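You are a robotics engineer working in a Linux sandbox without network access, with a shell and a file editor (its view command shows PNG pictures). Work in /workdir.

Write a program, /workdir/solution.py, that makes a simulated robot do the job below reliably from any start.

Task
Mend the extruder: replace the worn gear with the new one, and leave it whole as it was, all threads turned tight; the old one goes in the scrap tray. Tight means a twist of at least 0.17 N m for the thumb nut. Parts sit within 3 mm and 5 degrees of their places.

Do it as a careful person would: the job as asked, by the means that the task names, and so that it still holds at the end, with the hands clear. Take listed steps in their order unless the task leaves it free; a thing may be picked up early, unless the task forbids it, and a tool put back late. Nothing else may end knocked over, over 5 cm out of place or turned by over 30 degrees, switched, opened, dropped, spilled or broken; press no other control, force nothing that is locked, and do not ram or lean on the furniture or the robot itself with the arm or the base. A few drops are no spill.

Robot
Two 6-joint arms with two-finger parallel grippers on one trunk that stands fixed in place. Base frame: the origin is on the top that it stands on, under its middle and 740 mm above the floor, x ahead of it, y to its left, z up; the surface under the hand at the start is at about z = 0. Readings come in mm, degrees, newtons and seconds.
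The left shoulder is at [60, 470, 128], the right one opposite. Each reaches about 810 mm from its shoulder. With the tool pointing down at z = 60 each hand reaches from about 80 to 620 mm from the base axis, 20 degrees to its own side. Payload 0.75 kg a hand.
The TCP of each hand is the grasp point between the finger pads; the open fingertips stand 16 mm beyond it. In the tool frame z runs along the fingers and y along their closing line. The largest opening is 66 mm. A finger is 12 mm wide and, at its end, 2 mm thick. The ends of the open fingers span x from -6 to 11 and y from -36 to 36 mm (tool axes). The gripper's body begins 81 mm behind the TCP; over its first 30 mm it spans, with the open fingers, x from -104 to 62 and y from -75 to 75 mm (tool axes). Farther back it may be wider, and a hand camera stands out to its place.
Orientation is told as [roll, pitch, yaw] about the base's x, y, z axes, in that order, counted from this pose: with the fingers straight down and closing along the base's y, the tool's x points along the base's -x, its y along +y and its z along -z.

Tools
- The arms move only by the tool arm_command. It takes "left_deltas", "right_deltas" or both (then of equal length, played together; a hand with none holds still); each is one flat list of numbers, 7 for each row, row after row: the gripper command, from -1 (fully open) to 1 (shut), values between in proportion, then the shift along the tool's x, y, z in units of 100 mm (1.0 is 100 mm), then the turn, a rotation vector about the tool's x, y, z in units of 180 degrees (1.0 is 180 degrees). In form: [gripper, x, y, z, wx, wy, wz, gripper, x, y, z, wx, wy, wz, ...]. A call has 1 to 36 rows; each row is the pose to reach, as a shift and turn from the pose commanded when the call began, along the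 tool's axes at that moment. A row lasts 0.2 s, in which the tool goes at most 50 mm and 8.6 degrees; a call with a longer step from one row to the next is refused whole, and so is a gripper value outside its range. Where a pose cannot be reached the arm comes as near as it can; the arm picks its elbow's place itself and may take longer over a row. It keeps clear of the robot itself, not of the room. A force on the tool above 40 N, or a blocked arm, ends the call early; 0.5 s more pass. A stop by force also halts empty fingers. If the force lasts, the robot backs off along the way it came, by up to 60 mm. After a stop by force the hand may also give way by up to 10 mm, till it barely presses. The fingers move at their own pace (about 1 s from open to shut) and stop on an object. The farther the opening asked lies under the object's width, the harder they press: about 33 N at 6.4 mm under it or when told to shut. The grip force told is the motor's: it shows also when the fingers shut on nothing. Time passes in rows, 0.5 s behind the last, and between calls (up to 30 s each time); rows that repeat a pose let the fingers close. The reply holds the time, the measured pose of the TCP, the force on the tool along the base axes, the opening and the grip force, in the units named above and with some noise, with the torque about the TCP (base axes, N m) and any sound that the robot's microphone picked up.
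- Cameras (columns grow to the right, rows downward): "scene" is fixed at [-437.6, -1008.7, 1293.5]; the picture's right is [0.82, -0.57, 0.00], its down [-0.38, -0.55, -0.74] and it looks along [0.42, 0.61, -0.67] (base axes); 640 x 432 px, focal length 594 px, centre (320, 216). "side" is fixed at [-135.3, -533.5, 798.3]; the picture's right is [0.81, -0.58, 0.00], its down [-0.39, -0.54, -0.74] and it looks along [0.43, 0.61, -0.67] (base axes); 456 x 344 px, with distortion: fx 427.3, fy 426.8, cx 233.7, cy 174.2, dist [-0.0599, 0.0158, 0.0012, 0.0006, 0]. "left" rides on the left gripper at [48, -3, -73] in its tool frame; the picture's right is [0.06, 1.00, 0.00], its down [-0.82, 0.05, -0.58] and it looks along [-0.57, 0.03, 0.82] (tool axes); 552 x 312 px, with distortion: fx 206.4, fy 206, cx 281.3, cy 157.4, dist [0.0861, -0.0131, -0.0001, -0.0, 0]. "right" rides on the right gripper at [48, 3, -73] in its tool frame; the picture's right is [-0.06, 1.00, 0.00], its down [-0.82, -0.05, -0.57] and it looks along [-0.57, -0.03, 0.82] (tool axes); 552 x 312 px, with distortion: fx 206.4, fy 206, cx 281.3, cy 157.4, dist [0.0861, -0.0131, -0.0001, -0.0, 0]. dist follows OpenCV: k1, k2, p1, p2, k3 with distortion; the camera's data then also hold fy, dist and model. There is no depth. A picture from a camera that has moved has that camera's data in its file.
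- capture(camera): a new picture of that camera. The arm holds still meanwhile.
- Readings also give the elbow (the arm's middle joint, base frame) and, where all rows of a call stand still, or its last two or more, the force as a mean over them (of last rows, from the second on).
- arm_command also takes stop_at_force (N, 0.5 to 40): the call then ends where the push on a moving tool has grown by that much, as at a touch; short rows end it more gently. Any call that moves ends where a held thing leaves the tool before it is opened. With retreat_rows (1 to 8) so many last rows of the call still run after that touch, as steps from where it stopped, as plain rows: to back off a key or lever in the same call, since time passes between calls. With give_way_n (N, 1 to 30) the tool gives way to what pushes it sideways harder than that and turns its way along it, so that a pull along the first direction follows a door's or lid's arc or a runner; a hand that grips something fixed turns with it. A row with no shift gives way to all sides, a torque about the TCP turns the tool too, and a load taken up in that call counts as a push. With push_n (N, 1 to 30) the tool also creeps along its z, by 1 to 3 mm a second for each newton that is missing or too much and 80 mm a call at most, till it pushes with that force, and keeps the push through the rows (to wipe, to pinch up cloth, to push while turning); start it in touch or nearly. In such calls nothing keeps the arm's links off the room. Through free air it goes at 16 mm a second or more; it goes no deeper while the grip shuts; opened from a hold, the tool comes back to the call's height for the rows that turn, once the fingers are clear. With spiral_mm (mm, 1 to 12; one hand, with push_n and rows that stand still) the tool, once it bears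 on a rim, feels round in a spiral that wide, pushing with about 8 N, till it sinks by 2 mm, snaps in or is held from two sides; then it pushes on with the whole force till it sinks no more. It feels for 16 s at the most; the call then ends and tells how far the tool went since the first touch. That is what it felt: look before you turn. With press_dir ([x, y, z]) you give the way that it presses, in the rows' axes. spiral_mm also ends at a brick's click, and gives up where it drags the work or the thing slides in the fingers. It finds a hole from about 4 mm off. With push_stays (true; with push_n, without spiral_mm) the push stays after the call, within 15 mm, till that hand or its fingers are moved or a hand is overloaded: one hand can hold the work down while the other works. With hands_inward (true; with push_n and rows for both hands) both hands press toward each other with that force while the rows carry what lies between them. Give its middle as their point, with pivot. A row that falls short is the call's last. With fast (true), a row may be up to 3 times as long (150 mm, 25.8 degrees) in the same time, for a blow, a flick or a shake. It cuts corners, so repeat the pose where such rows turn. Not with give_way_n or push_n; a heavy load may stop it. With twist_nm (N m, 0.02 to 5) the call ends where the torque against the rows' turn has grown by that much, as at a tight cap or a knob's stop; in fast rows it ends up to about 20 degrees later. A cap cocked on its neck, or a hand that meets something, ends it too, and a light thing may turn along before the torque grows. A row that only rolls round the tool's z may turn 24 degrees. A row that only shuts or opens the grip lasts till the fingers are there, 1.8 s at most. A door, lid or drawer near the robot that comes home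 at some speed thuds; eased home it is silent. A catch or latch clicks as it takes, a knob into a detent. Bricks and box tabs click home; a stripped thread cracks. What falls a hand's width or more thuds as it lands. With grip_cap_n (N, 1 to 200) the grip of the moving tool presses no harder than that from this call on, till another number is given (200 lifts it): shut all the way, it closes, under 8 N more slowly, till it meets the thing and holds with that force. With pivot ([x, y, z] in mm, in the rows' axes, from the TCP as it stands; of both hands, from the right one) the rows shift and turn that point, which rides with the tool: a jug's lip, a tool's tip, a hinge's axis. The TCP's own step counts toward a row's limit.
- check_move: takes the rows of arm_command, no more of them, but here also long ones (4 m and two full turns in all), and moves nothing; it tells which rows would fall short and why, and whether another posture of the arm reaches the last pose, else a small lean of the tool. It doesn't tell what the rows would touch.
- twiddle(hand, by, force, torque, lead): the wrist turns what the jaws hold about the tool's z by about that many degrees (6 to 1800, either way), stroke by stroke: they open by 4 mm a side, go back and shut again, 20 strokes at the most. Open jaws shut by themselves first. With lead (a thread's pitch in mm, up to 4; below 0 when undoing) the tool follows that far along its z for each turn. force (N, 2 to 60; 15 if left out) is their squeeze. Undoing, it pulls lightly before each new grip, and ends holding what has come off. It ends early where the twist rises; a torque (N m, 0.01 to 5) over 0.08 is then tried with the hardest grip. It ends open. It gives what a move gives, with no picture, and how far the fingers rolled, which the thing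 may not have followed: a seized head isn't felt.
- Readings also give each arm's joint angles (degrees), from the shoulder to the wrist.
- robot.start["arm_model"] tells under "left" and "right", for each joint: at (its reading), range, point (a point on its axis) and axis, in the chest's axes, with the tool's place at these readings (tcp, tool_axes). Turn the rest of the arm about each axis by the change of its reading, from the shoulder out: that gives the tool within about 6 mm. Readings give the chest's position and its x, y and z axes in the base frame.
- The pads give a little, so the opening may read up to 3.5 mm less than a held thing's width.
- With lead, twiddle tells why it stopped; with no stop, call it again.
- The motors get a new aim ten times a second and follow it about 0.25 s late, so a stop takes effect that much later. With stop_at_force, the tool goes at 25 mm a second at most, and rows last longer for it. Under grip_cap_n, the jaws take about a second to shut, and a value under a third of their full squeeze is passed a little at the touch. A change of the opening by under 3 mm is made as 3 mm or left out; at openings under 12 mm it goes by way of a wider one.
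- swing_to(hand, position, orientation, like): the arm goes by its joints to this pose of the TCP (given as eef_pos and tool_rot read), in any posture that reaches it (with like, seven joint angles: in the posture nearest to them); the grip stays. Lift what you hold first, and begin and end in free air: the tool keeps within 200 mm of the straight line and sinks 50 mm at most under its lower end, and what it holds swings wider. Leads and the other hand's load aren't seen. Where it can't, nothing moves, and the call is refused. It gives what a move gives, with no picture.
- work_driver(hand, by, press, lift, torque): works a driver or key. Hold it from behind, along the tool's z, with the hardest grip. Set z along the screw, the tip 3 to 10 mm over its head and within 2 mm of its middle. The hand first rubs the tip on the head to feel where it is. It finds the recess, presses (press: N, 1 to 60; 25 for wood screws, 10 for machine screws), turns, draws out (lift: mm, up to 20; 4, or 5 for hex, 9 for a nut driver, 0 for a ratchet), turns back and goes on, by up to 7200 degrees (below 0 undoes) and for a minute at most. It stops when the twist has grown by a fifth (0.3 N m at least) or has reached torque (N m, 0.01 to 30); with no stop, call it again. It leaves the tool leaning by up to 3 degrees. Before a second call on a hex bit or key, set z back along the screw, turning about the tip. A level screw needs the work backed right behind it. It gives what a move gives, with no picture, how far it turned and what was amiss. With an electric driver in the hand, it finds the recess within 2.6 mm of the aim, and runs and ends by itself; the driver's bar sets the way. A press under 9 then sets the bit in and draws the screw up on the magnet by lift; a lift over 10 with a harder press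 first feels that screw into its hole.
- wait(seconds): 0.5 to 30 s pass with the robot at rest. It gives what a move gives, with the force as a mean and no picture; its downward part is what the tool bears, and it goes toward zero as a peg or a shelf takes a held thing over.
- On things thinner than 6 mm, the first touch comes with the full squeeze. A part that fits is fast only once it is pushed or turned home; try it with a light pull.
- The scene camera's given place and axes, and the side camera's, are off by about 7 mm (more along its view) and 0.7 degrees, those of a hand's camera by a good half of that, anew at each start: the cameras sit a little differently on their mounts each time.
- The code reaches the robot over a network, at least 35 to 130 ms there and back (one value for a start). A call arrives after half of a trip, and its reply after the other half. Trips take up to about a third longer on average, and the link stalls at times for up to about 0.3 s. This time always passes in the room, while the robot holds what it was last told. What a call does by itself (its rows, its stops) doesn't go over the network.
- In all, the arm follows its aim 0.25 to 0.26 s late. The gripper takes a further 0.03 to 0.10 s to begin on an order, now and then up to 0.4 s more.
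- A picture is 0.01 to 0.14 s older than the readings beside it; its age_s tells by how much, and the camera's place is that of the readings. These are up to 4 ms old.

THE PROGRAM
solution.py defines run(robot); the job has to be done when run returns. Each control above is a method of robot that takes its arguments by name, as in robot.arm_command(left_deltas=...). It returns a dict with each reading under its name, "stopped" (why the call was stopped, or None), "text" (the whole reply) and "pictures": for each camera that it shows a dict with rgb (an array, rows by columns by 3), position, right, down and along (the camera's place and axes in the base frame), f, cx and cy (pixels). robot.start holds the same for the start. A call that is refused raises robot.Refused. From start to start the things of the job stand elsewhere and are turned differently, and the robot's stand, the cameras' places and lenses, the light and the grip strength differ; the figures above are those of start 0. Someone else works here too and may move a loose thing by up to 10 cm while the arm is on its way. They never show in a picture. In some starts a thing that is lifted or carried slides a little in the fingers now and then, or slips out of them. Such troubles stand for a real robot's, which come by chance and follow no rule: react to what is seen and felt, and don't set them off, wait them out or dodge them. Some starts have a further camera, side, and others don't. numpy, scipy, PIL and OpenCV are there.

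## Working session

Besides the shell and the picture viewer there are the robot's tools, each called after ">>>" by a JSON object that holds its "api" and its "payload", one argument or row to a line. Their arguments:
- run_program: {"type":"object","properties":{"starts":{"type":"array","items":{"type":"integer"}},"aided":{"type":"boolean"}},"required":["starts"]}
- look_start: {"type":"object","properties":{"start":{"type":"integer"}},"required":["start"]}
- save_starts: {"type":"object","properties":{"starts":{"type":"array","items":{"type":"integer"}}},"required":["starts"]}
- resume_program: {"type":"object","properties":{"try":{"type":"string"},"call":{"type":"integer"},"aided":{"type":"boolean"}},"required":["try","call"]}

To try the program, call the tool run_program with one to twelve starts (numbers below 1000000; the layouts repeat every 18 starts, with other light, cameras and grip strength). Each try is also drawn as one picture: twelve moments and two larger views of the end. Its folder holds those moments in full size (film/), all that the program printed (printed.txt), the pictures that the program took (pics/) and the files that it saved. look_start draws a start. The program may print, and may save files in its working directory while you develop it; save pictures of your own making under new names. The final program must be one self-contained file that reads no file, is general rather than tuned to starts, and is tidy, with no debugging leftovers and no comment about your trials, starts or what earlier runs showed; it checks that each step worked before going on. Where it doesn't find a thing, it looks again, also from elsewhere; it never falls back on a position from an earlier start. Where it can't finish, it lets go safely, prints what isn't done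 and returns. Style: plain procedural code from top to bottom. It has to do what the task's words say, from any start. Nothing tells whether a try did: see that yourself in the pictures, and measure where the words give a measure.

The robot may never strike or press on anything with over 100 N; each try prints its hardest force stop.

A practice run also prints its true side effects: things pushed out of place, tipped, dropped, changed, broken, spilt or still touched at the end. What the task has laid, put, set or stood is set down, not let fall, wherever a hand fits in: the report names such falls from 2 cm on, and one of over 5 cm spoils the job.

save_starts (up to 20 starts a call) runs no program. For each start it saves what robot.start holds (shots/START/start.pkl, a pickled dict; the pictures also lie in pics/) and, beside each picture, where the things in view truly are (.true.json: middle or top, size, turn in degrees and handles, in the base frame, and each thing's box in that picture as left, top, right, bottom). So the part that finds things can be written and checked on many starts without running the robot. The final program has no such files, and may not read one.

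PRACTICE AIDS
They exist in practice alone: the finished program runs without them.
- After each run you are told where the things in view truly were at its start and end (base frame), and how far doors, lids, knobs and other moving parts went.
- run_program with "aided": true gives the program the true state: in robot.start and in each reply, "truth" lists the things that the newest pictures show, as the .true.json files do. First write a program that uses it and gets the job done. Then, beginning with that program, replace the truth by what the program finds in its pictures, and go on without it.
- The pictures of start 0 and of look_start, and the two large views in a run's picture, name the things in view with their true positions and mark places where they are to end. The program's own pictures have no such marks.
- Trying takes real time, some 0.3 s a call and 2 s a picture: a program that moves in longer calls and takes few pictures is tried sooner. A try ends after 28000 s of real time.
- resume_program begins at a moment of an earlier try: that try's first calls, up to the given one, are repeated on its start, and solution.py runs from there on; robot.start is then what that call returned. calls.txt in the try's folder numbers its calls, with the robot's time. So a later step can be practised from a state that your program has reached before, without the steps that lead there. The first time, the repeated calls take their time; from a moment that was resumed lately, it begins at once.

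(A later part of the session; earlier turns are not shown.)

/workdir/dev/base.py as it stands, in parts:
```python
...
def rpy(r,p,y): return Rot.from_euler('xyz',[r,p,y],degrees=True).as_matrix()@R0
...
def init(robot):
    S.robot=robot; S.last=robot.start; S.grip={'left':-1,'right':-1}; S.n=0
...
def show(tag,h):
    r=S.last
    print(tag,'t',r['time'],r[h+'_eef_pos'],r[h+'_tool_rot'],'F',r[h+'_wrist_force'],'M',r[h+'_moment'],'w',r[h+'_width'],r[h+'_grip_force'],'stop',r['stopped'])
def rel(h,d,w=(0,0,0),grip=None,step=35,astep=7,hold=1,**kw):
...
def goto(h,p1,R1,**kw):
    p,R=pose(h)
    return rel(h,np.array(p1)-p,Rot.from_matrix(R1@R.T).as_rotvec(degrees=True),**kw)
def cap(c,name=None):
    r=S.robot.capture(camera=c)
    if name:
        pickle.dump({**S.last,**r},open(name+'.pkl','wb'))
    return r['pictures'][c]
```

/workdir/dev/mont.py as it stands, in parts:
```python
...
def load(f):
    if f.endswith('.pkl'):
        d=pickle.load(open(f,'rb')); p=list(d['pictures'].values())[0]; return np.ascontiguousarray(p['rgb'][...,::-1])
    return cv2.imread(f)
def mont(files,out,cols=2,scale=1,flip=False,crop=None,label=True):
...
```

View /workdir/pics/m.png

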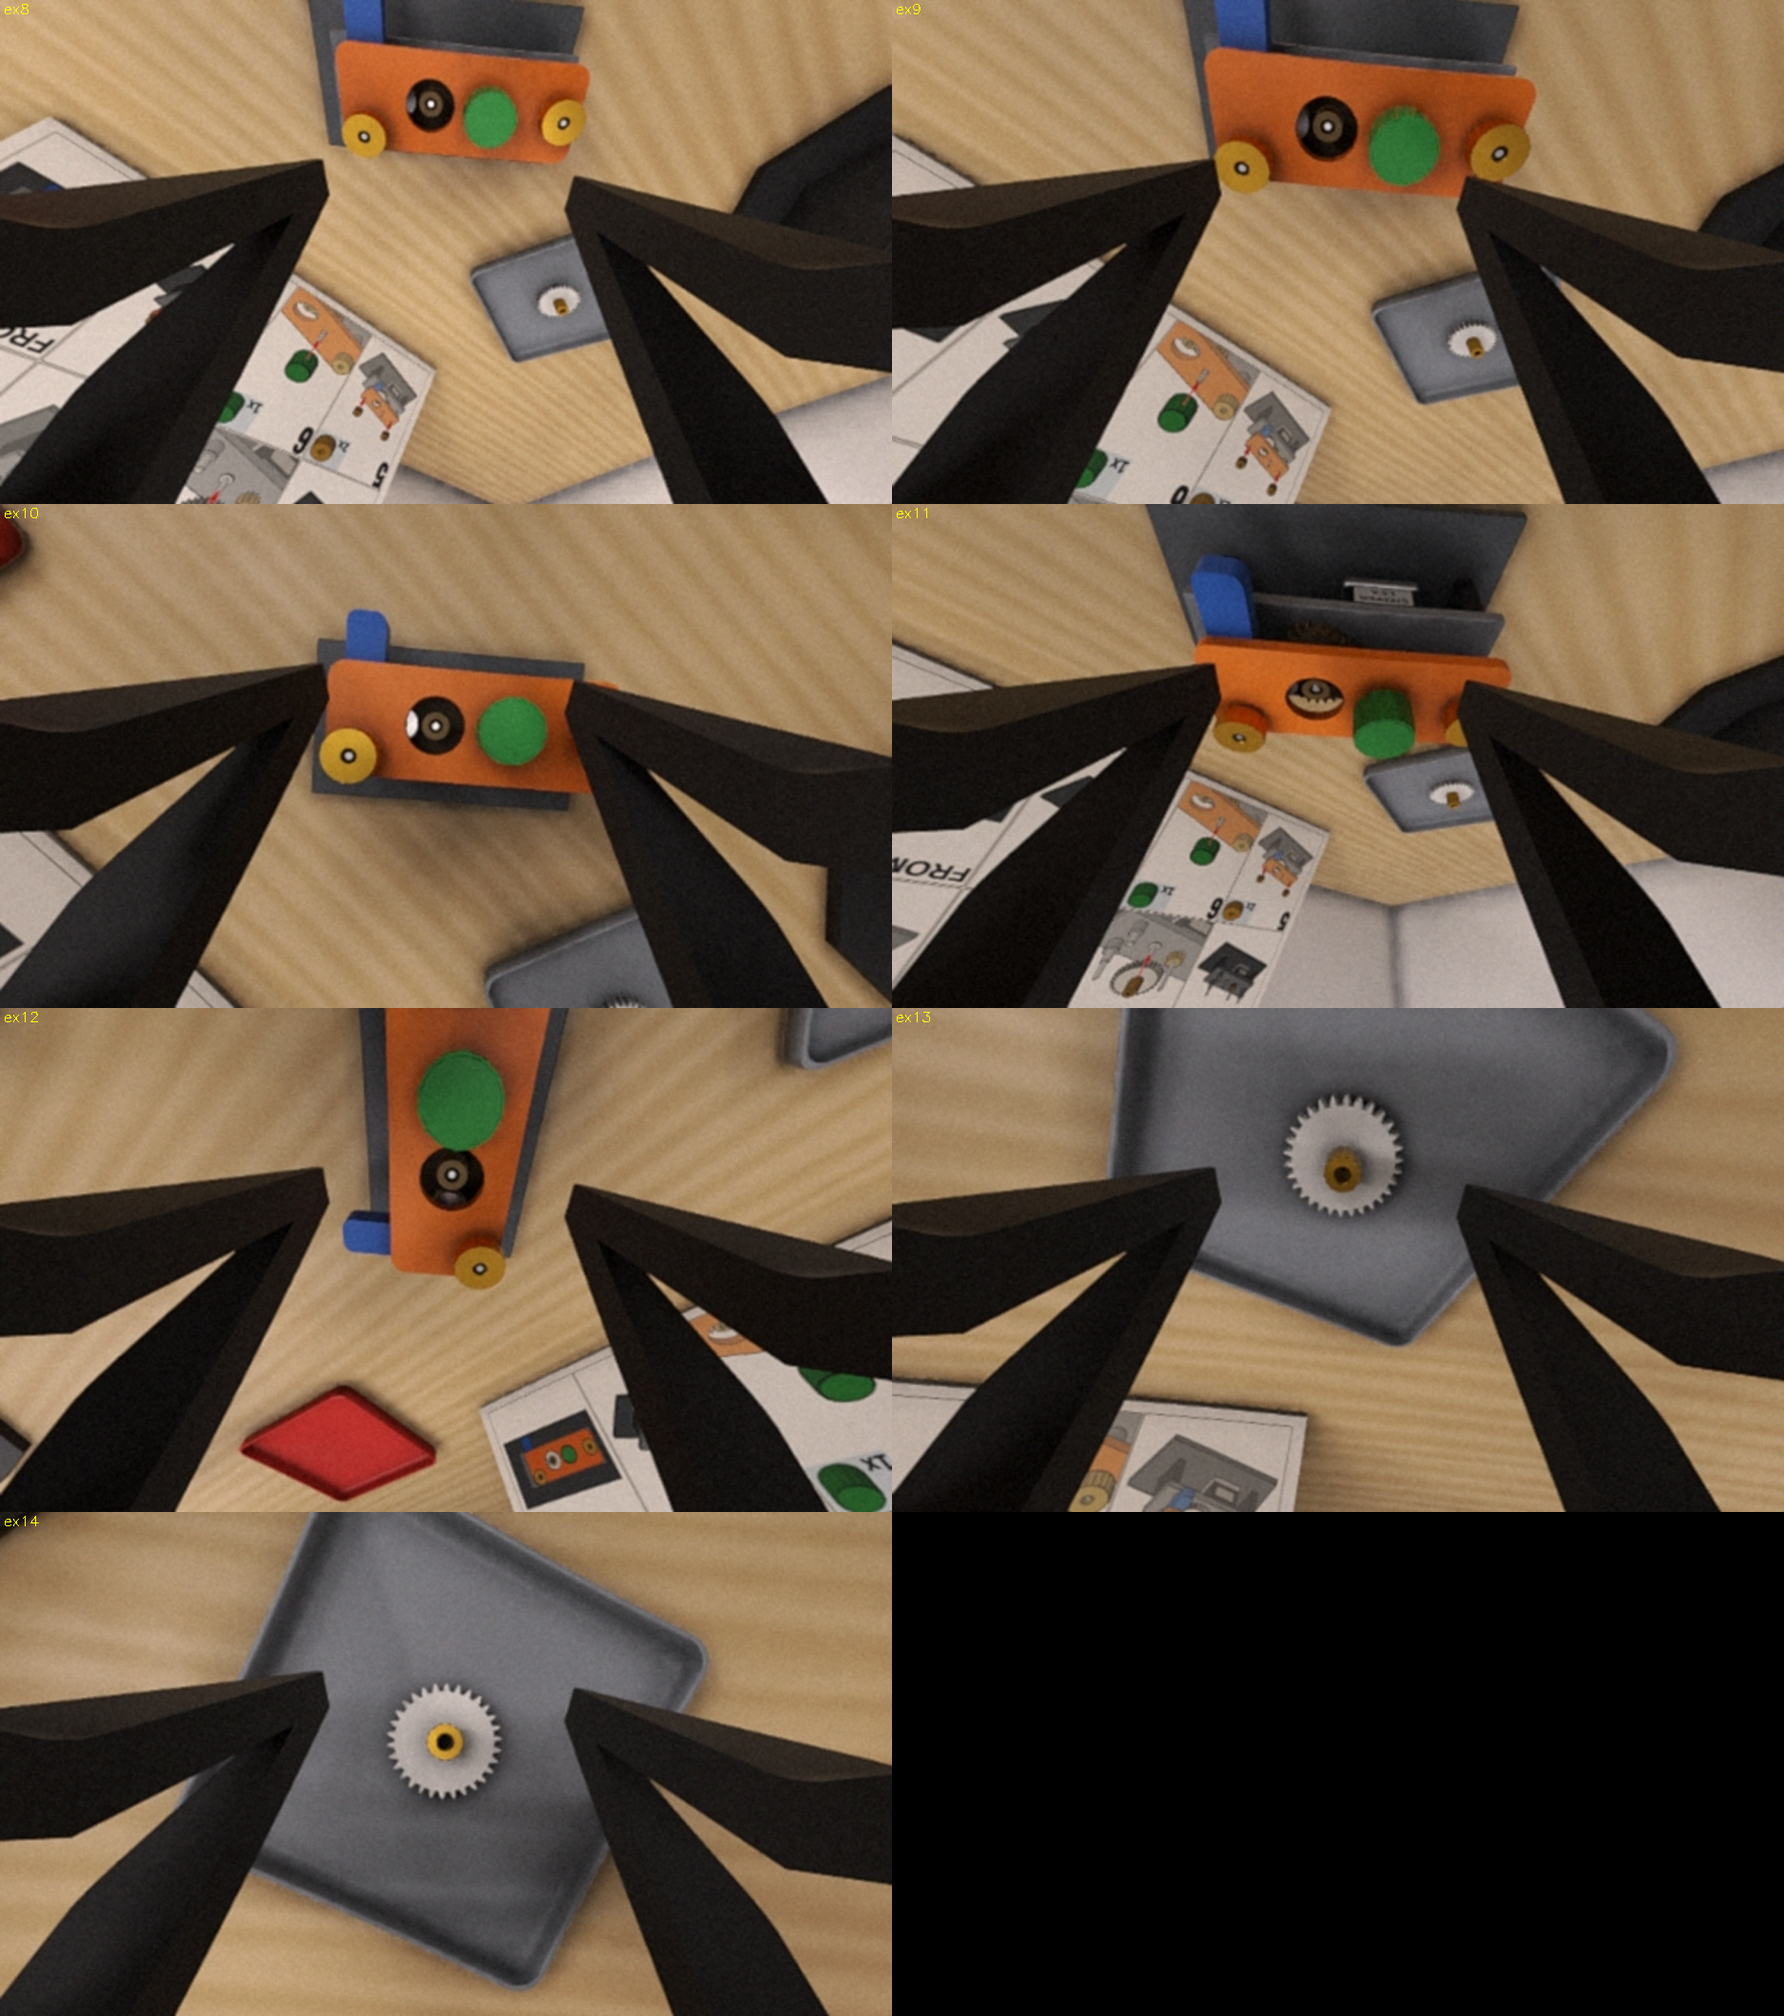

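```bash
cd /workdir; cat > dev/avg.py <<'E'
import json,numpy as np
from scipy.optimize import least_squares
D=[]
for s in range(18):
    t=json.load(open(f'shots/{s}/pics/000_scene.true.json'))['things']
    g=lambda n:[x for x in t if x['name']==n]
    ex=g('extruder')[0]
    D.append((ex,[g('idler lever')[0],g('extruder cover')[0],*g('thumb nut'),g('feed knob')[0],g('worn gear')[0]]))
def res(p):
    L=p[:12].reshape(6,2);r=[]
    for i,(ex,ps) in enumerate(D):
        x,y,a=p[12+3*i:15+3*i];c,s=np.cos(np.radians(a)),np.sin(np.radians(a))
        r+=[x-ex['centre'][0],y-ex['centre'][1],a-ex['yaw']]
        for l,q in zip(L,ps): r+=[x+c*l[0]-s*l[1]-q['centre'][0],y+s*l[0]+c*l[1]-q['centre'][1]]
    return r
p0=[0]*12+sum([[e['centre'][0],e['centre'][1],e['yaw']] for e,_ in D],[])
r=least_squares(res,p0);print(r.x[:12].reshape(6,2).round(2),np.std(r.fun))
E
python3 dev/avg.py
cat dev/base.py > solution.py; cat >> solution.py <<'E'
def run(robot):
    init(robot)
    goto('right',[300,-280,250],rpy(0,0,0))
    goto('left',[330,200,250],rpy(0,0,0))
    k=0
    # leaflet close-ups
    a=np.radians(-5); Rz=Rot.from_euler('z',a).as_matrix()
    for (u,v) in ((150,170),(50,170),(-50,170),(-150,170),(150,55),(50,55),(-150,55)):
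        q=np.array([579,141,0])+Rz@np.array([-96+v*0.454,u,v*0.891])
        R=rpy(0,-50,-5); n=Rz@np.array([-0.891,0,0.454])
        p=q+n*36+R@np.array([-30,0,0])
        goto('left',p,R); goto('left',p,R); show('l','left'); cap('left',f'leaf{k}'); k+=1
    goto('left',[330,200,250],rpy(0,0,0))
    E=np.array([242,126,0.]); RE=Rot.from_euler('z',-50,degrees=True).as_matrix()
    k=0
    for loc,yaw,pitch in (((0,0,150),90,0),((0,20,135),90,0),((0,-60,135),90,-30),((0,-95,100),90,-45),((0,0,170),90,0),((0,0,170),0,0),((-90,0,150),0,-30),((0,0,170),0,0),((0,0,170),-90,0),((0,70,135),-90,-30),((0,0,170),-90,0),((0,0,170),0,0),((0,0,170),90,0),((0,0,170),170,0),((90,0,150),170,-30),((0,0,170),90,0)):
        p=E+RE@np.array(loc); R=rpy(0,pitch,yaw-50)
        goto('left',p,R); show('l','left'); cap('left',f'ex{k}'); k+=1
    p=E+RE@np.array([0,20,140]);R=rpy(0,0,40)
    goto('left',p,R);goto('left',p,R)
    k=0
    for ax in range(3):
        for st in (1,1,1,1,2,2,-1,-1,-1,-1,-2,-2,-2,-2,-2,4,4):
            d=np.zeros(3);d[ax]=st
            rel('left',d); show(f's {ax} {st}','left')
            if k%2==0: cap('left',f'st{k}')
            k+=1
    goto('left',[300,300,200],rpy(0,0,0))
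    goto('left',[150,250,120],rpy(0,35,0))
    for i,g in enumerate((-1,-0.5,0,0.3,0.6,0.8,1)):
        rel('left',[0,0,0],grip=g); show('g','left'); cap('left',f'g{i}')
E
```

```text
[[ 3.324e+01 -1.192e+01]
 [-1.109e+01  6.000e-02]
 [-6.607e+01 -1.000e-02]
 [ 4.200e+01  1.604e+01]
 [-2.512e+01  9.000e-02]
 [ 6.800e+00  1.100e-01]] 0.24565588350489004
```

>>> {"api": "run_program", "payload": {
  "starts": [0]
}}

```text
start 0: the program ran to its end; ended at 133 s after 151 calls; force stops 0; side effects: none; picture: runs/005_start0/film.png
truly, at the start (base frame, mm): extruder middle [242.0, 126.0, 50.0], turned -50.0 degrees; new gear middle [309.0, 370.0, 15.0], turned -112.0 degrees; idler lever middle [254.0, 93.0, 73.0], turned -50.0 degrees; extruder cover middle [235.0, 135.0, 83.0], turned -50.0 degrees; thumb nut middle [200.0, 177.0, 93.0], turned -50.0 degrees; thumb nut middle [281.0, 104.0, 92.0], turned -50.0 degrees; feed knob middle [226.0, 146.0, 99.0], turned -50.0 degrees; worn gear middle [246.0, 121.0, 68.0], turned -50.0 degrees; extruder tray top [404.0, -216.0, 4.0], turned -99.0 degrees; scrap tray middle [404.0, -216.0, 8.0], turned -99.0 degrees; extruder spares tray middle [309.0, 370.0, 8.0], turned -112.0 degrees; extruder leaflet middle [579.0, 141.0, 133.0], turned -95.0 degrees
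truly, at the end (base frame, mm): extruder middle [242.0, 126.0, 50.0], turned -50.0 degrees; new gear middle [309.0, 370.0, 15.0], turned -112.0 degrees; idler lever middle [254.0, 93.0, 73.0], turned -50.0 degrees; extruder cover middle [235.0, 135.0, 83.0], turned -50.0 degrees; thumb nut middle [200.0, 177.0, 93.0], turned -50.0 degrees; thumb nut middle [281.0, 104.0, 92.0], turned -50.0 degrees; feed knob middle [226.0, 146.0, 99.0], turned -50.0 degrees; worn gear middle [246.0, 121.0, 68.0], turned -50.0 degrees; extruder tray top [404.0, -216.0, 4.0], turned -99.0 degrees; extruder spares tray middle [309.0, 370.0, 8.0], turned -112.0 degrees; scrap tray middle [404.0, -216.0, 8.0], turned -99.0 degrees; extruder leaflet middle [579.0, 141.0, 133.0], turned -95.0 degrees
[0.0, -0.1, 40.0] F [2.7, -5.7, -3.7] M [-0.32, -0.17, 0.03] w 65.9 0.0 stop None
s 2 1 t 106.2 [257.9, 142.7, 141.3] [-0.1, -0.1, 40.0] F [2.2, -6.0, -3.6] M [-0.33, -0.18, -0.01] w 65.9 0.0 stop None
s 2 2 t 107.2 [257.6, 144.1, 141.7] [0.2, -0.2, 40.0] F [1.7, -2.2, -6.0] M [-0.31, -0.16, 0.03] w 65.9 0.2 stop None
s 2 2 t 108.3 [257.5, 143.6, 143.8] [0.2, -0.2, 40.0] F [-0.6, -0.6, -5.9] M [-0.3, -0.16, 0.03] w 65.9 0.0 stop None
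s 2 -1 t 109.3 [257.6, 143.6, 144.1] [0.2, -0.1, 40.0] F [2.2, -5.3, -3.0] M [-0.03, 0.01, 0.03] w 65.9 0.1 stop None
s 2 -1 t 110.4 [257.7, 143.5, 144.3] [0.2, -0.1, 40.0] F [1.4, -2.9, -2.8] M [0.1, 0.1, -0.01] w 65.9 0.0 stop None
s 2 -1 t 111.4 [257.8, 143.5, 144.5] [0.1, -0.1, 40.0] F [2.4, -3.2, -0.5] M [0.29, 0.19, 0.0] w 65.9 0.0 stop None
s 2 -1 t 112.5 [258.1, 143.0, 144.5] [-0.1, -0.1, 40.0] F [2.8, -3.4, -0.6] M [0.31, 0.2, 0.0] w 65.9 0.0 stop None
s 2 -2 t 113.5 [258.7, 142.4, 143.3] [-0.4, -0.1, 40.0] F [4.1, -7.0, 2.2] M [0.29, 0.19, 0.02] w 65.9 0.2 stop None
s 2 -2 t 114.5 [259.0, 142.0, 143.2] [-0.6, 0.0, 40.0] F [3.9, -4.9, 3.8] M [0.33, 0.18, 0.02] w 65.9 0.0 stop None
s 2 -2 t 115.5 [259.0, 141.6, 142.1] [-0.7, 0.0, 40.0] F [3.2, -4.2, 2.9] M [0.28, 0.19, 0.04] w 65.9 0.1 stop None
s 2 -2 t 116.6 [258.7, 142.2, 140.5] [-0.8, 0.0, 40.0] F [2.6, -4.9, 3.3] M [0.3, 0.19, 0.03] w 65.9 0.1 stop None
s 2 -2 t 117.6 [258.7, 142.5, 139.2] [-0.8, 0.0, 40.0] F [2.3, -4.6, 3.3] M [0.29, 0.18, 0.03] w 65.9 0.1 stop None
s 2 4 t 118.7 [258.4, 143.0, 139.1] [-0.6, 0.0, 40.0] F [-2.1, 3.2, -3.6] M [-0.26, -0.19, 0.0] w 65.9 0.1 stop None
s 2 4 t 119.7 [257.6, 144.3, 139.9] [-0.1, -0.1, 40.0] F [-2.2, 0.8, -6.1] M [-0.3, -0.18, 0.03] w 65.9 0.0 stop None
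g t 124.8 [150.2, 249.7, 126.9] [-0.5, 34.2, -0.5] F [0.3, -0.1, 5.0] M [0.26, 0.17, -0.2] w 65.9 0.2 stop None
g t 126.2 [149.8, 249.4, 126.6] [-0.5, 34.4, -0.4] F [0.3, 0.5, 3.4] M [0.14, 0.0, -0.1] w 50.0 0.0 stop None
g t 127.5 [149.5, 249.3, 125.7] [-0.3, 34.6, -0.3] F [-2.0, 2.8, 0.4] M [-0.11, 0.0, 0.07] w 33.0 0.0 stop None
g t 128.8 [149.6, 249.5, 125.6] [-0.2, 34.5, -0.2] F [0.3, -0.1, 1.8] M [0.04, 0.17, -0.07] w 23.0 0.1 stop None
g t 130.1 [149.4, 249.3, 125.6] [-0.2, 34.6, -0.2] F [0.5, 0.7, 1.8] M [0.24, 0.15, -0.15] w 13.0 0.0 stop None
g t 131.3 [149.5, 249.5, 125.4] [-0.2, 34.5, -0.3] F [0.4, 0.4, 2.2] M [0.04, 0.15, -0.07] w 6.0 0.1 stop None
g t 132.7 [149.5, 249.6, 125.4] [-0.3, 34.5, -0.4] F [2.3, -0.4, 1.4] M [0.2, 0.1, -0.06] w 0.0 25.6 stop None
```

```bash
cd /workdir; grep "^s " runs/005_start0/printed.txt | cut -c1-110; python3 dev/mont.py runs/005_start0/leaf{0,1,2,3,4,5}.pkl -s 2.6 --flip --crop 140 0 420 230 -c 3
```

```text
s 0 1 t 67.5 [257.4, 139.7, 139.8] [0.1, 0.0, 39.6] F [6.9, -10.2, 1.1] M [0.34, 0.13, 0.0] w 65.9 0.0 stop No
s 0 1 t 68.6 [257.9, 140.1, 139.8] [0.0, 0.0, 39.6] F [4.5, -8.8, 0.4] M [0.32, 0.09, 0.02] w 65.9 0.0 stop No
s 0 1 t 69.6 [258.9, 140.3, 139.9] [-0.1, 0.0, 39.6] F [3.1, -5.8, 0.1] M [0.3, 0.08, -0.01] w 65.9 0.1 stop N
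s 0 1 t 70.7 [259.9, 140.8, 139.9] [-0.1, 0.0, 39.6] F [0.7, -4.8, -0.2] M [0.27, 0.1, 0.01] w 65.9 0.0 stop N
s 0 2 t 71.7 [261.2, 141.6, 139.9] [-0.1, 0.0, 39.5] F [-0.2, -0.5, -0.9] M [0.18, 0.03, -0.01] w 65.9 0.1 sto
s 0 2 t 72.8 [262.5, 142.2, 140.2] [-0.2, 0.0, 39.7] F [-1.7, 2.5, -1.1] M [0.24, 0.19, 0.06] w 65.9 0.1 stop 
s 0 -1 t 73.8 [262.6, 142.1, 140.3] [-0.2, 0.0, 39.8] F [-1.7, 1.9, -1.9] M [0.22, 0.24, -0.02] w 65.9 0.0 sto
s 0 -1 t 74.9 [262.7, 142.0, 140.4] [-0.2, 0.0, 39.9] F [0.0, -0.6, -0.3] M [0.17, 0.21, 0.03] w 65.9 0.1 stop
s 0 -1 t 75.9 [262.7, 141.9, 140.5] [-0.2, 0.0, 40.1] F [1.7, -1.3, -0.1] M [0.18, 0.22, -0.02] w 65.9 0.0 sto
s 0 -1 t 77.0 [262.3, 141.7, 140.5] [-0.3, 0.0, 40.1] F [3.3, -5.5, 1.8] M [0.24, 0.24, 0.02] w 65.9 0.0 stop 
s 0 -2 t 78.0 [260.4, 140.4, 140.7] [-0.3, 0.0, 40.1] F [4.1, -7.3, 2.9] M [0.25, 0.26, 0.0] w 65.9 0.1 stop N
s 0 -2 t 79.1 [258.1, 140.1, 139.6] [-0.2, 0.0, 40.1] F [5.3, -9.6, 2.0] M [0.25, 0.26, -0.02] w 65.9 0.2 stop
s 0 -2 t 80.1 [256.2, 139.6, 139.0] [0.0, -0.1, 40.1] F [6.4, -9.9, 1.2] M [0.25, 0.26, 0.02] w 65.9 0.0 stop 
s 0 -2 t 81.2 [254.6, 140.0, 138.8] [0.0, -0.1, 40.1] F [6.4, -10.2, 1.9] M [0.22, 0.19, 0.04] w 65.9 0.0 stop
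s 0 -2 t 82.2 [253.4, 140.0, 138.5] [0.0, -0.1, 40.1] F [5.9, -9.8, 1.3] M [0.27, 0.25, 0.02] w 65.9 0.0 stop 
s 0 4 t 83.3 [253.7, 140.3, 138.6] [0.0, -0.1, 40.0] F [2.0, -5.6, -2.6] M [-0.04, 0.05, 0.07] w 65.9 0.1 stop
s 0 4 t 84.3 [256.9, 141.9, 139.2] [-0.1, -0.1, 40.1] F [-3.4, 2.8, -4.9] M [-0.22, -0.03, 0.03] w 65.9 0.1 st
s 1 1 t 85.4 [257.0, 141.7, 139.4] [-0.1, -0.1, 40.0] F [-2.1, 1.2, -2.7] M [-0.09, 0.03, 0.06] w 65.9 0.1 sto
s 1 1 t 86.4 [257.6, 142.0, 139.6] [-0.1, -0.1, 40.0] F [1.7, -4.1, -2.2] M [-0.04, 0.01, 0.04] w 65.9 0.0 sto
s 1 1 t 87.5 [257.7, 142.0, 139.7] [-0.1, -0.1, 40.0] F [4.4, -8.8, 2.5] M [0.23, 0.15, 0.05] w 65.9 0.0 stop 
s 1 1 t 88.5 [258.6, 143.8, 138.9] [0.0, -0.1, 40.0] F [5.2, -10.7, 0.8] M [0.28, 0.22, 0.05] w 65.9 0.2 stop 
s 1 2 t 89.5 [257.9, 145.5, 139.3] [0.0, -0.1, 40.0] F [6.4, -11.3, 1.3] M [0.29, 0.23, 0.07] w 65.9 0.1 stop 
s 1 2 t 90.5 [257.7, 148.0, 139.4] [0.0, -0.1, 40.0] F [5.8, -9.9, 0.7] M [0.28, 0.25, 0.02] w 65.9 0.1 stop N
s 1 -1 t 91.7 [257.7, 148.1, 139.5] [0.0, -0.1, 40.0] F [4.5, -8.4, -0.6] M [0.17, 0.14, 0.06] w 65.9 0.0 stop
s 1 -1 t 92.6 [257.7, 148.1, 139.6] [0.0, -0.1, 40.0] F [1.9, -2.9, -1.6] M [0.11, 0.09, 0.04] w 65.9 0.1 stop
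s 1 -1 t 93.7 [257.8, 148.1, 139.8] [-0.1, -0.1, 40.0] F [-2.3, 3.1, -3.6] M [-0.05, 0.04, 0.06] w 65.9 0.0 st
s 1 -1 t 94.7 [258.0, 147.8, 140.0] [-0.1, -0.1, 40.0] F [-2.0, 4.1, -2.9] M [0.08, 0.07, -0.02] w 65.9 0.1 st
s 1 -2 t 95.8 [259.2, 145.8, 142.5] [-0.6, 0.0, 40.0] F [-3.4, 6.7, -2.7] M [-0.05, -0.01, 0.0] w 65.9 0.0 sto
s 1 -2 t 96.8 [259.2, 144.2, 142.7] [-0.7, 0.0, 40.1] F [-4.4, 7.9, -1.6] M [-0.11, -0.02, 0.0] w 65.9 0.1 sto
s 1 -2 t 97.9 [260.2, 141.8, 142.9] [-0.8, 0.0, 40.1] F [-4.5, 8.4, -2.9] M [-0.3, -0.13, -0.03] w 65.9 0.2 st
s 1 -2 t 98.9 [260.4, 139.6, 143.4] [-0.9, 0.0, 40.1] F [-4.6, 9.2, -3.1] M [-0.31, -0.16, -0.05] w 65.9 0.2 s
s 1 -2 t 100.0 [259.7, 137.6, 143.2] [-0.9, 0.0, 40.1] F [-5.6, 8.3, -2.9] M [-0.34, -0.17, 0.0] w 65.9 0.0 st
s 1 4 t 101.0 [259.7, 137.6, 143.2] [-0.9, 0.0, 40.1] F [1.0, -2.6, 0.1] M [-0.18, -0.04, 0.03] w 65.9 0.1 sto
s 1 4 t 102.1 [258.5, 141.6, 139.3] [-0.1, -0.1, 40.0] F [6.5, -10.0, 0.7] M [0.05, 0.06, 0.03] w 65.9 0.1 sto
s 2 1 t 103.1 [258.5, 141.7, 139.5] [-0.1, -0.1, 40.0] F [5.8, -8.8, -2.5] M [-0.14, -0.03, 0.02] w 65.9 0.0 s
s 2 1 t 104.2 [258.4, 142.0, 140.2] [-0.1, -0.1, 40.0] F [4.0, -6.2, -2.8] M [-0.34, -0.17, 0.01] w 65.9 0.2 s
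s 2 1 t 105.2 [257.9, 142.6, 141.0] [0.0, -0.1, 40.0] F [2.7, -5.7, -3.7] M [-0.32, -0.17, 0.03] w 65.9 0.0 st
s 2 1 t 106.2 [257.9, 142.7, 141.3] [-0.1, -0.1, 40.0] F [2.2, -6.0, -3.6] M [-0.33, -0.18, -0.01] w 65.9 0.0 
s 2 2 t 107.2 [257.6, 144.1, 141.7] [0.2, -0.2, 40.0] F [1.7, -2.2, -6.0] M [-0.31, -0.16, 0.03] w 65.9 0.2 st
s 2 2 t 108.3 [257.5, 143.6, 143.8] [0.2, -0.2, 40.0] F [-0.6, -0.6, -5.9] M [-0.3, -0.16, 0.03] w 65.9 0.0 st
s 2 -1 t 109.3 [257.6, 143.6, 144.1] [0.2, -0.1, 40.0] F [2.2, -5.3, -3.0] M [-0.03, 0.01, 0.03] w 65.9 0.1 st
s 2 -1 t 110.4 [257.7, 143.5, 144.3] [0.2, -0.1, 40.0] F [1.4, -2.9, -2.8] M [0.1, 0.1, -0.01] w 65.9 0.0 stop
s 2 -1 t 111.4 [257.8, 143.5, 144.5] [0.1, -0.1, 40.0] F [2.4, -3.2, -0.5] M [0.29, 0.19, 0.0] w 65.9 0.0 stop
s 2 -1 t 112.5 [258.1, 143.0, 144.5] [-0.1, -0.1, 40.0] F [2.8, -3.4, -0.6] M [0.31, 0.2, 0.0] w 65.9 0.0 stop
s 2 -2 t 113.5 [258.7, 142.4, 143.3] [-0.4, -0.1, 40.0] F [4.1, -7.0, 2.2] M [0.29, 0.19, 0.02] w 65.9 0.2 sto
s 2 -2 t 114.5 [259.0, 142.0, 143.2] [-0.6, 0.0, 40.0] F [3.9, -4.9, 3.8] M [0.33, 0.18, 0.02] w 65.9 0.0 stop
s 2 -2 t 115.5 [259.0, 141.6, 142.1] [-0.7, 0.0, 40.0] F [3.2, -4.2, 2.9] M [0.28, 0.19, 0.04] w 65.9 0.1 stop
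s 2 -2 t 116.6 [258.7, 142.2, 140.5] [-0.8, 0.0, 40.0] F [2.6, -4.9, 3.3] M [0.3, 0.19, 0.03] w 65.9 0.1 stop 
s 2 -2 t 117.6 [258.7, 142.5, 139.2] [-0.8, 0.0, 40.0] F [2.3, -4.6, 3.3] M [0.29, 0.18, 0.03] w 65.9 0.1 stop
s 2 4 t 118.7 [258.4, 143.0, 139.1] [-0.6, 0.0, 40.0] F [-2.1, 3.2, -3.6] M [-0.26, -0.19, 0.0] w 65.9 0.1 sto
s 2 4 t 119.7 [257.6, 144.3, 139.9] [-0.1, -0.1, 40.0] F [-2.2, 0.8, -6.1] M [-0.3, -0.18, 0.03] w 65.9 0.0 st
```

View /workdir/pics/m.png

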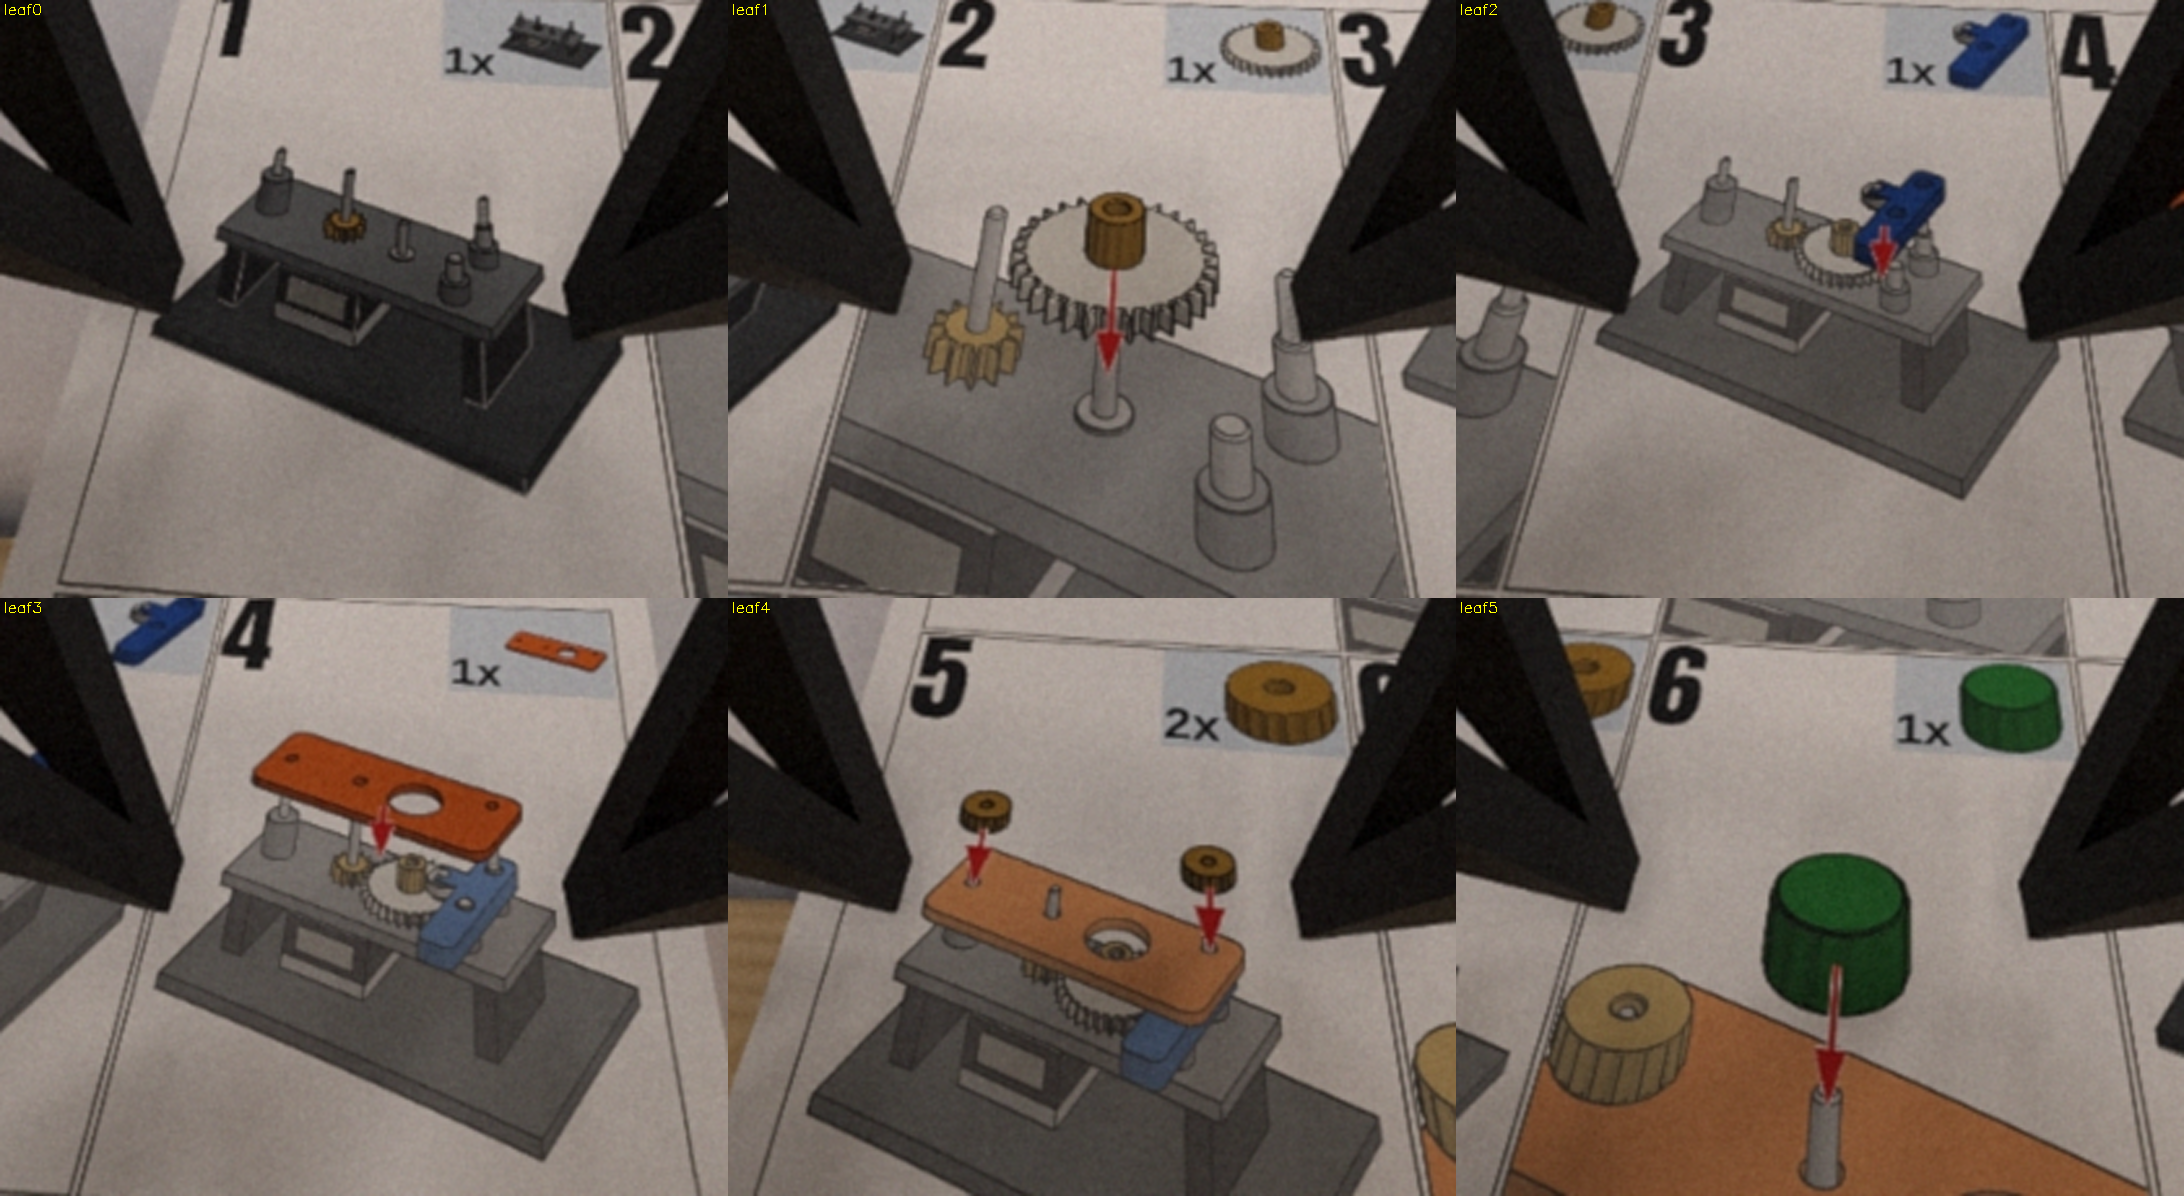

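```bash
cd /workdir; python3 dev/mont.py runs/005_start0/ex{1,2,3,6,9,14}.pkl -s 2.2 --crop 90 0 470 220 -c 2
```

```text
(no output)
```

View /workdir/pics/m.png

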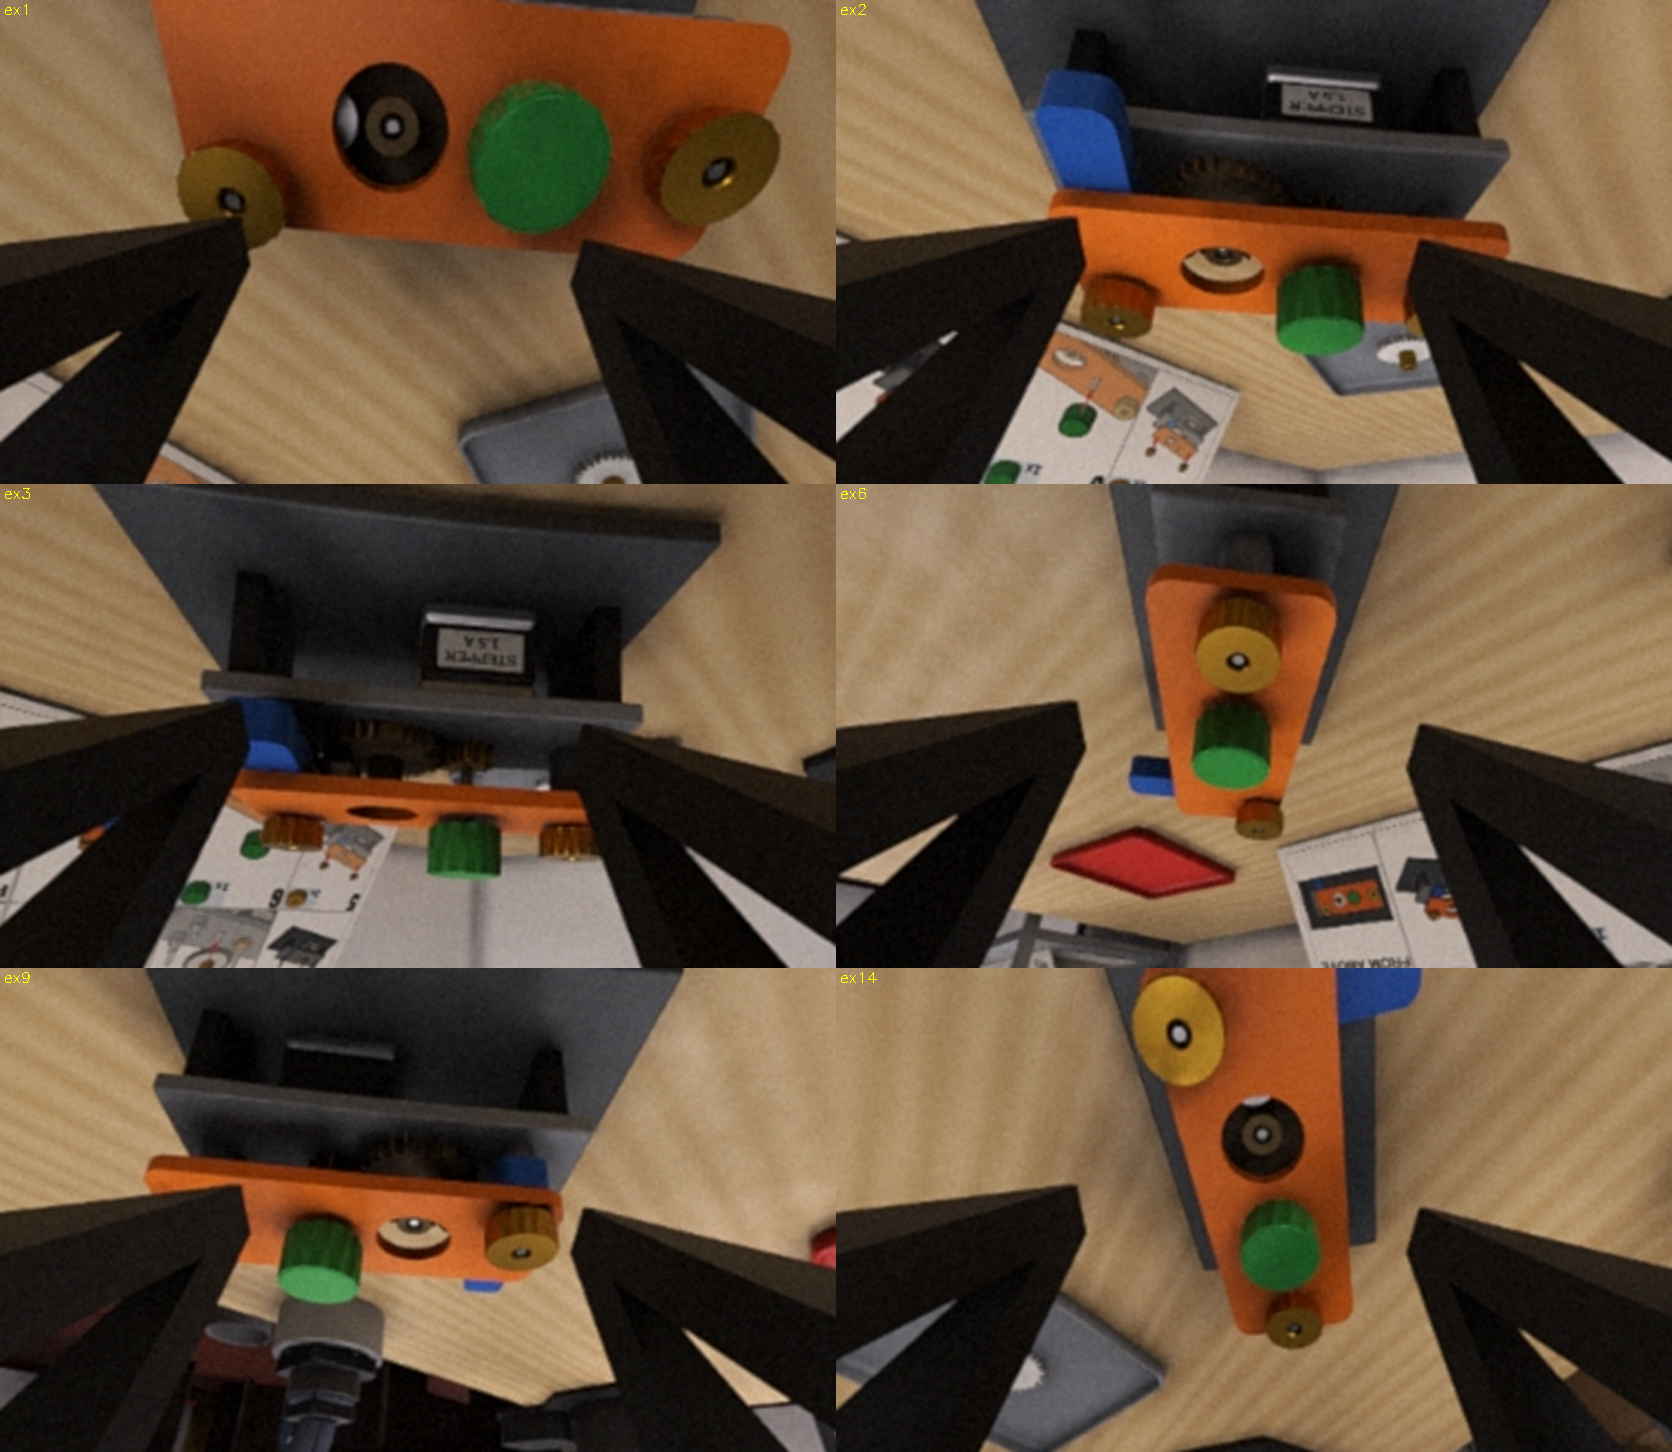

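```bash
cd /workdir; python3 - <<'E'
import pickle,numpy as np,cv2,sys
sys.path.insert(0,'dev');from mont import *
d=pickle.load(open('runs/005_start0/ex1.pkl','rb'));im=d['pictures']['left']['rgb'].astype(float)
print(im[100:118,268:273].mean(1).round().T)
print(im[40,155:175].round().T)
im=pickle.load(open('runs/005_start0/g0.pkl','rb'))['pictures']['left']['rgb'].astype(float)
print(im[98:114,140:143].mean(1).round().T)
mont([f'runs/005_start0/g{i}.pkl' for i in (0,2,4,6)],'pics/m.png',2,1.5)
im=cv2.imread('pics/m.png');cv2.imwrite('pics/m.png',(255*(im/255.)**0.6).astype(np.uint8))
E
```

```text
[[138. 139. 140. 139. 141. 141. 136. 128. 118. 104.  94.  92.  96.  95.
   94.  95.  97.  97.]
 [ 62.  64.  63.  61.  64.  64.  62.  62.  65.  67.  71.  73.  76.  77.
   75.  76.  76.  77.]
 [ 21.  22.  22.  23.  24.  23.  22.  27.  35.  43.  50.  52.  55.  55.
   53.  53.  55.  55.]]
[[142. 139. 137. 137. 138. 138. 139. 139. 137. 137. 141. 146. 142. 134.
  135. 140. 143. 144. 143. 141.]
 [110. 107. 107. 110. 112. 112. 110. 110. 108. 111. 112. 110.  95.  72.
   64.  67.  70.  69.  66.  64.]
 [ 80.  77.  76.  77.  80.  81.  81.  83.  79.  81.  82.  80.  63.  37.
   29.  33.  34.  33.  29.  26.]]
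[[165. 165. 165. 166. 167. 164. 137.  76.  37.  31.  33.  36.  32.  32.
   33.  34.]
 [140. 139. 139. 139. 139. 140. 118.  64.  29.  27.  29.  32.  28.  26.
   28.  28.]
 [108. 108. 108. 108. 109. 110.  92.  47.  19.  22.  25.  27.  25.  24.
   25.  27.]]
```

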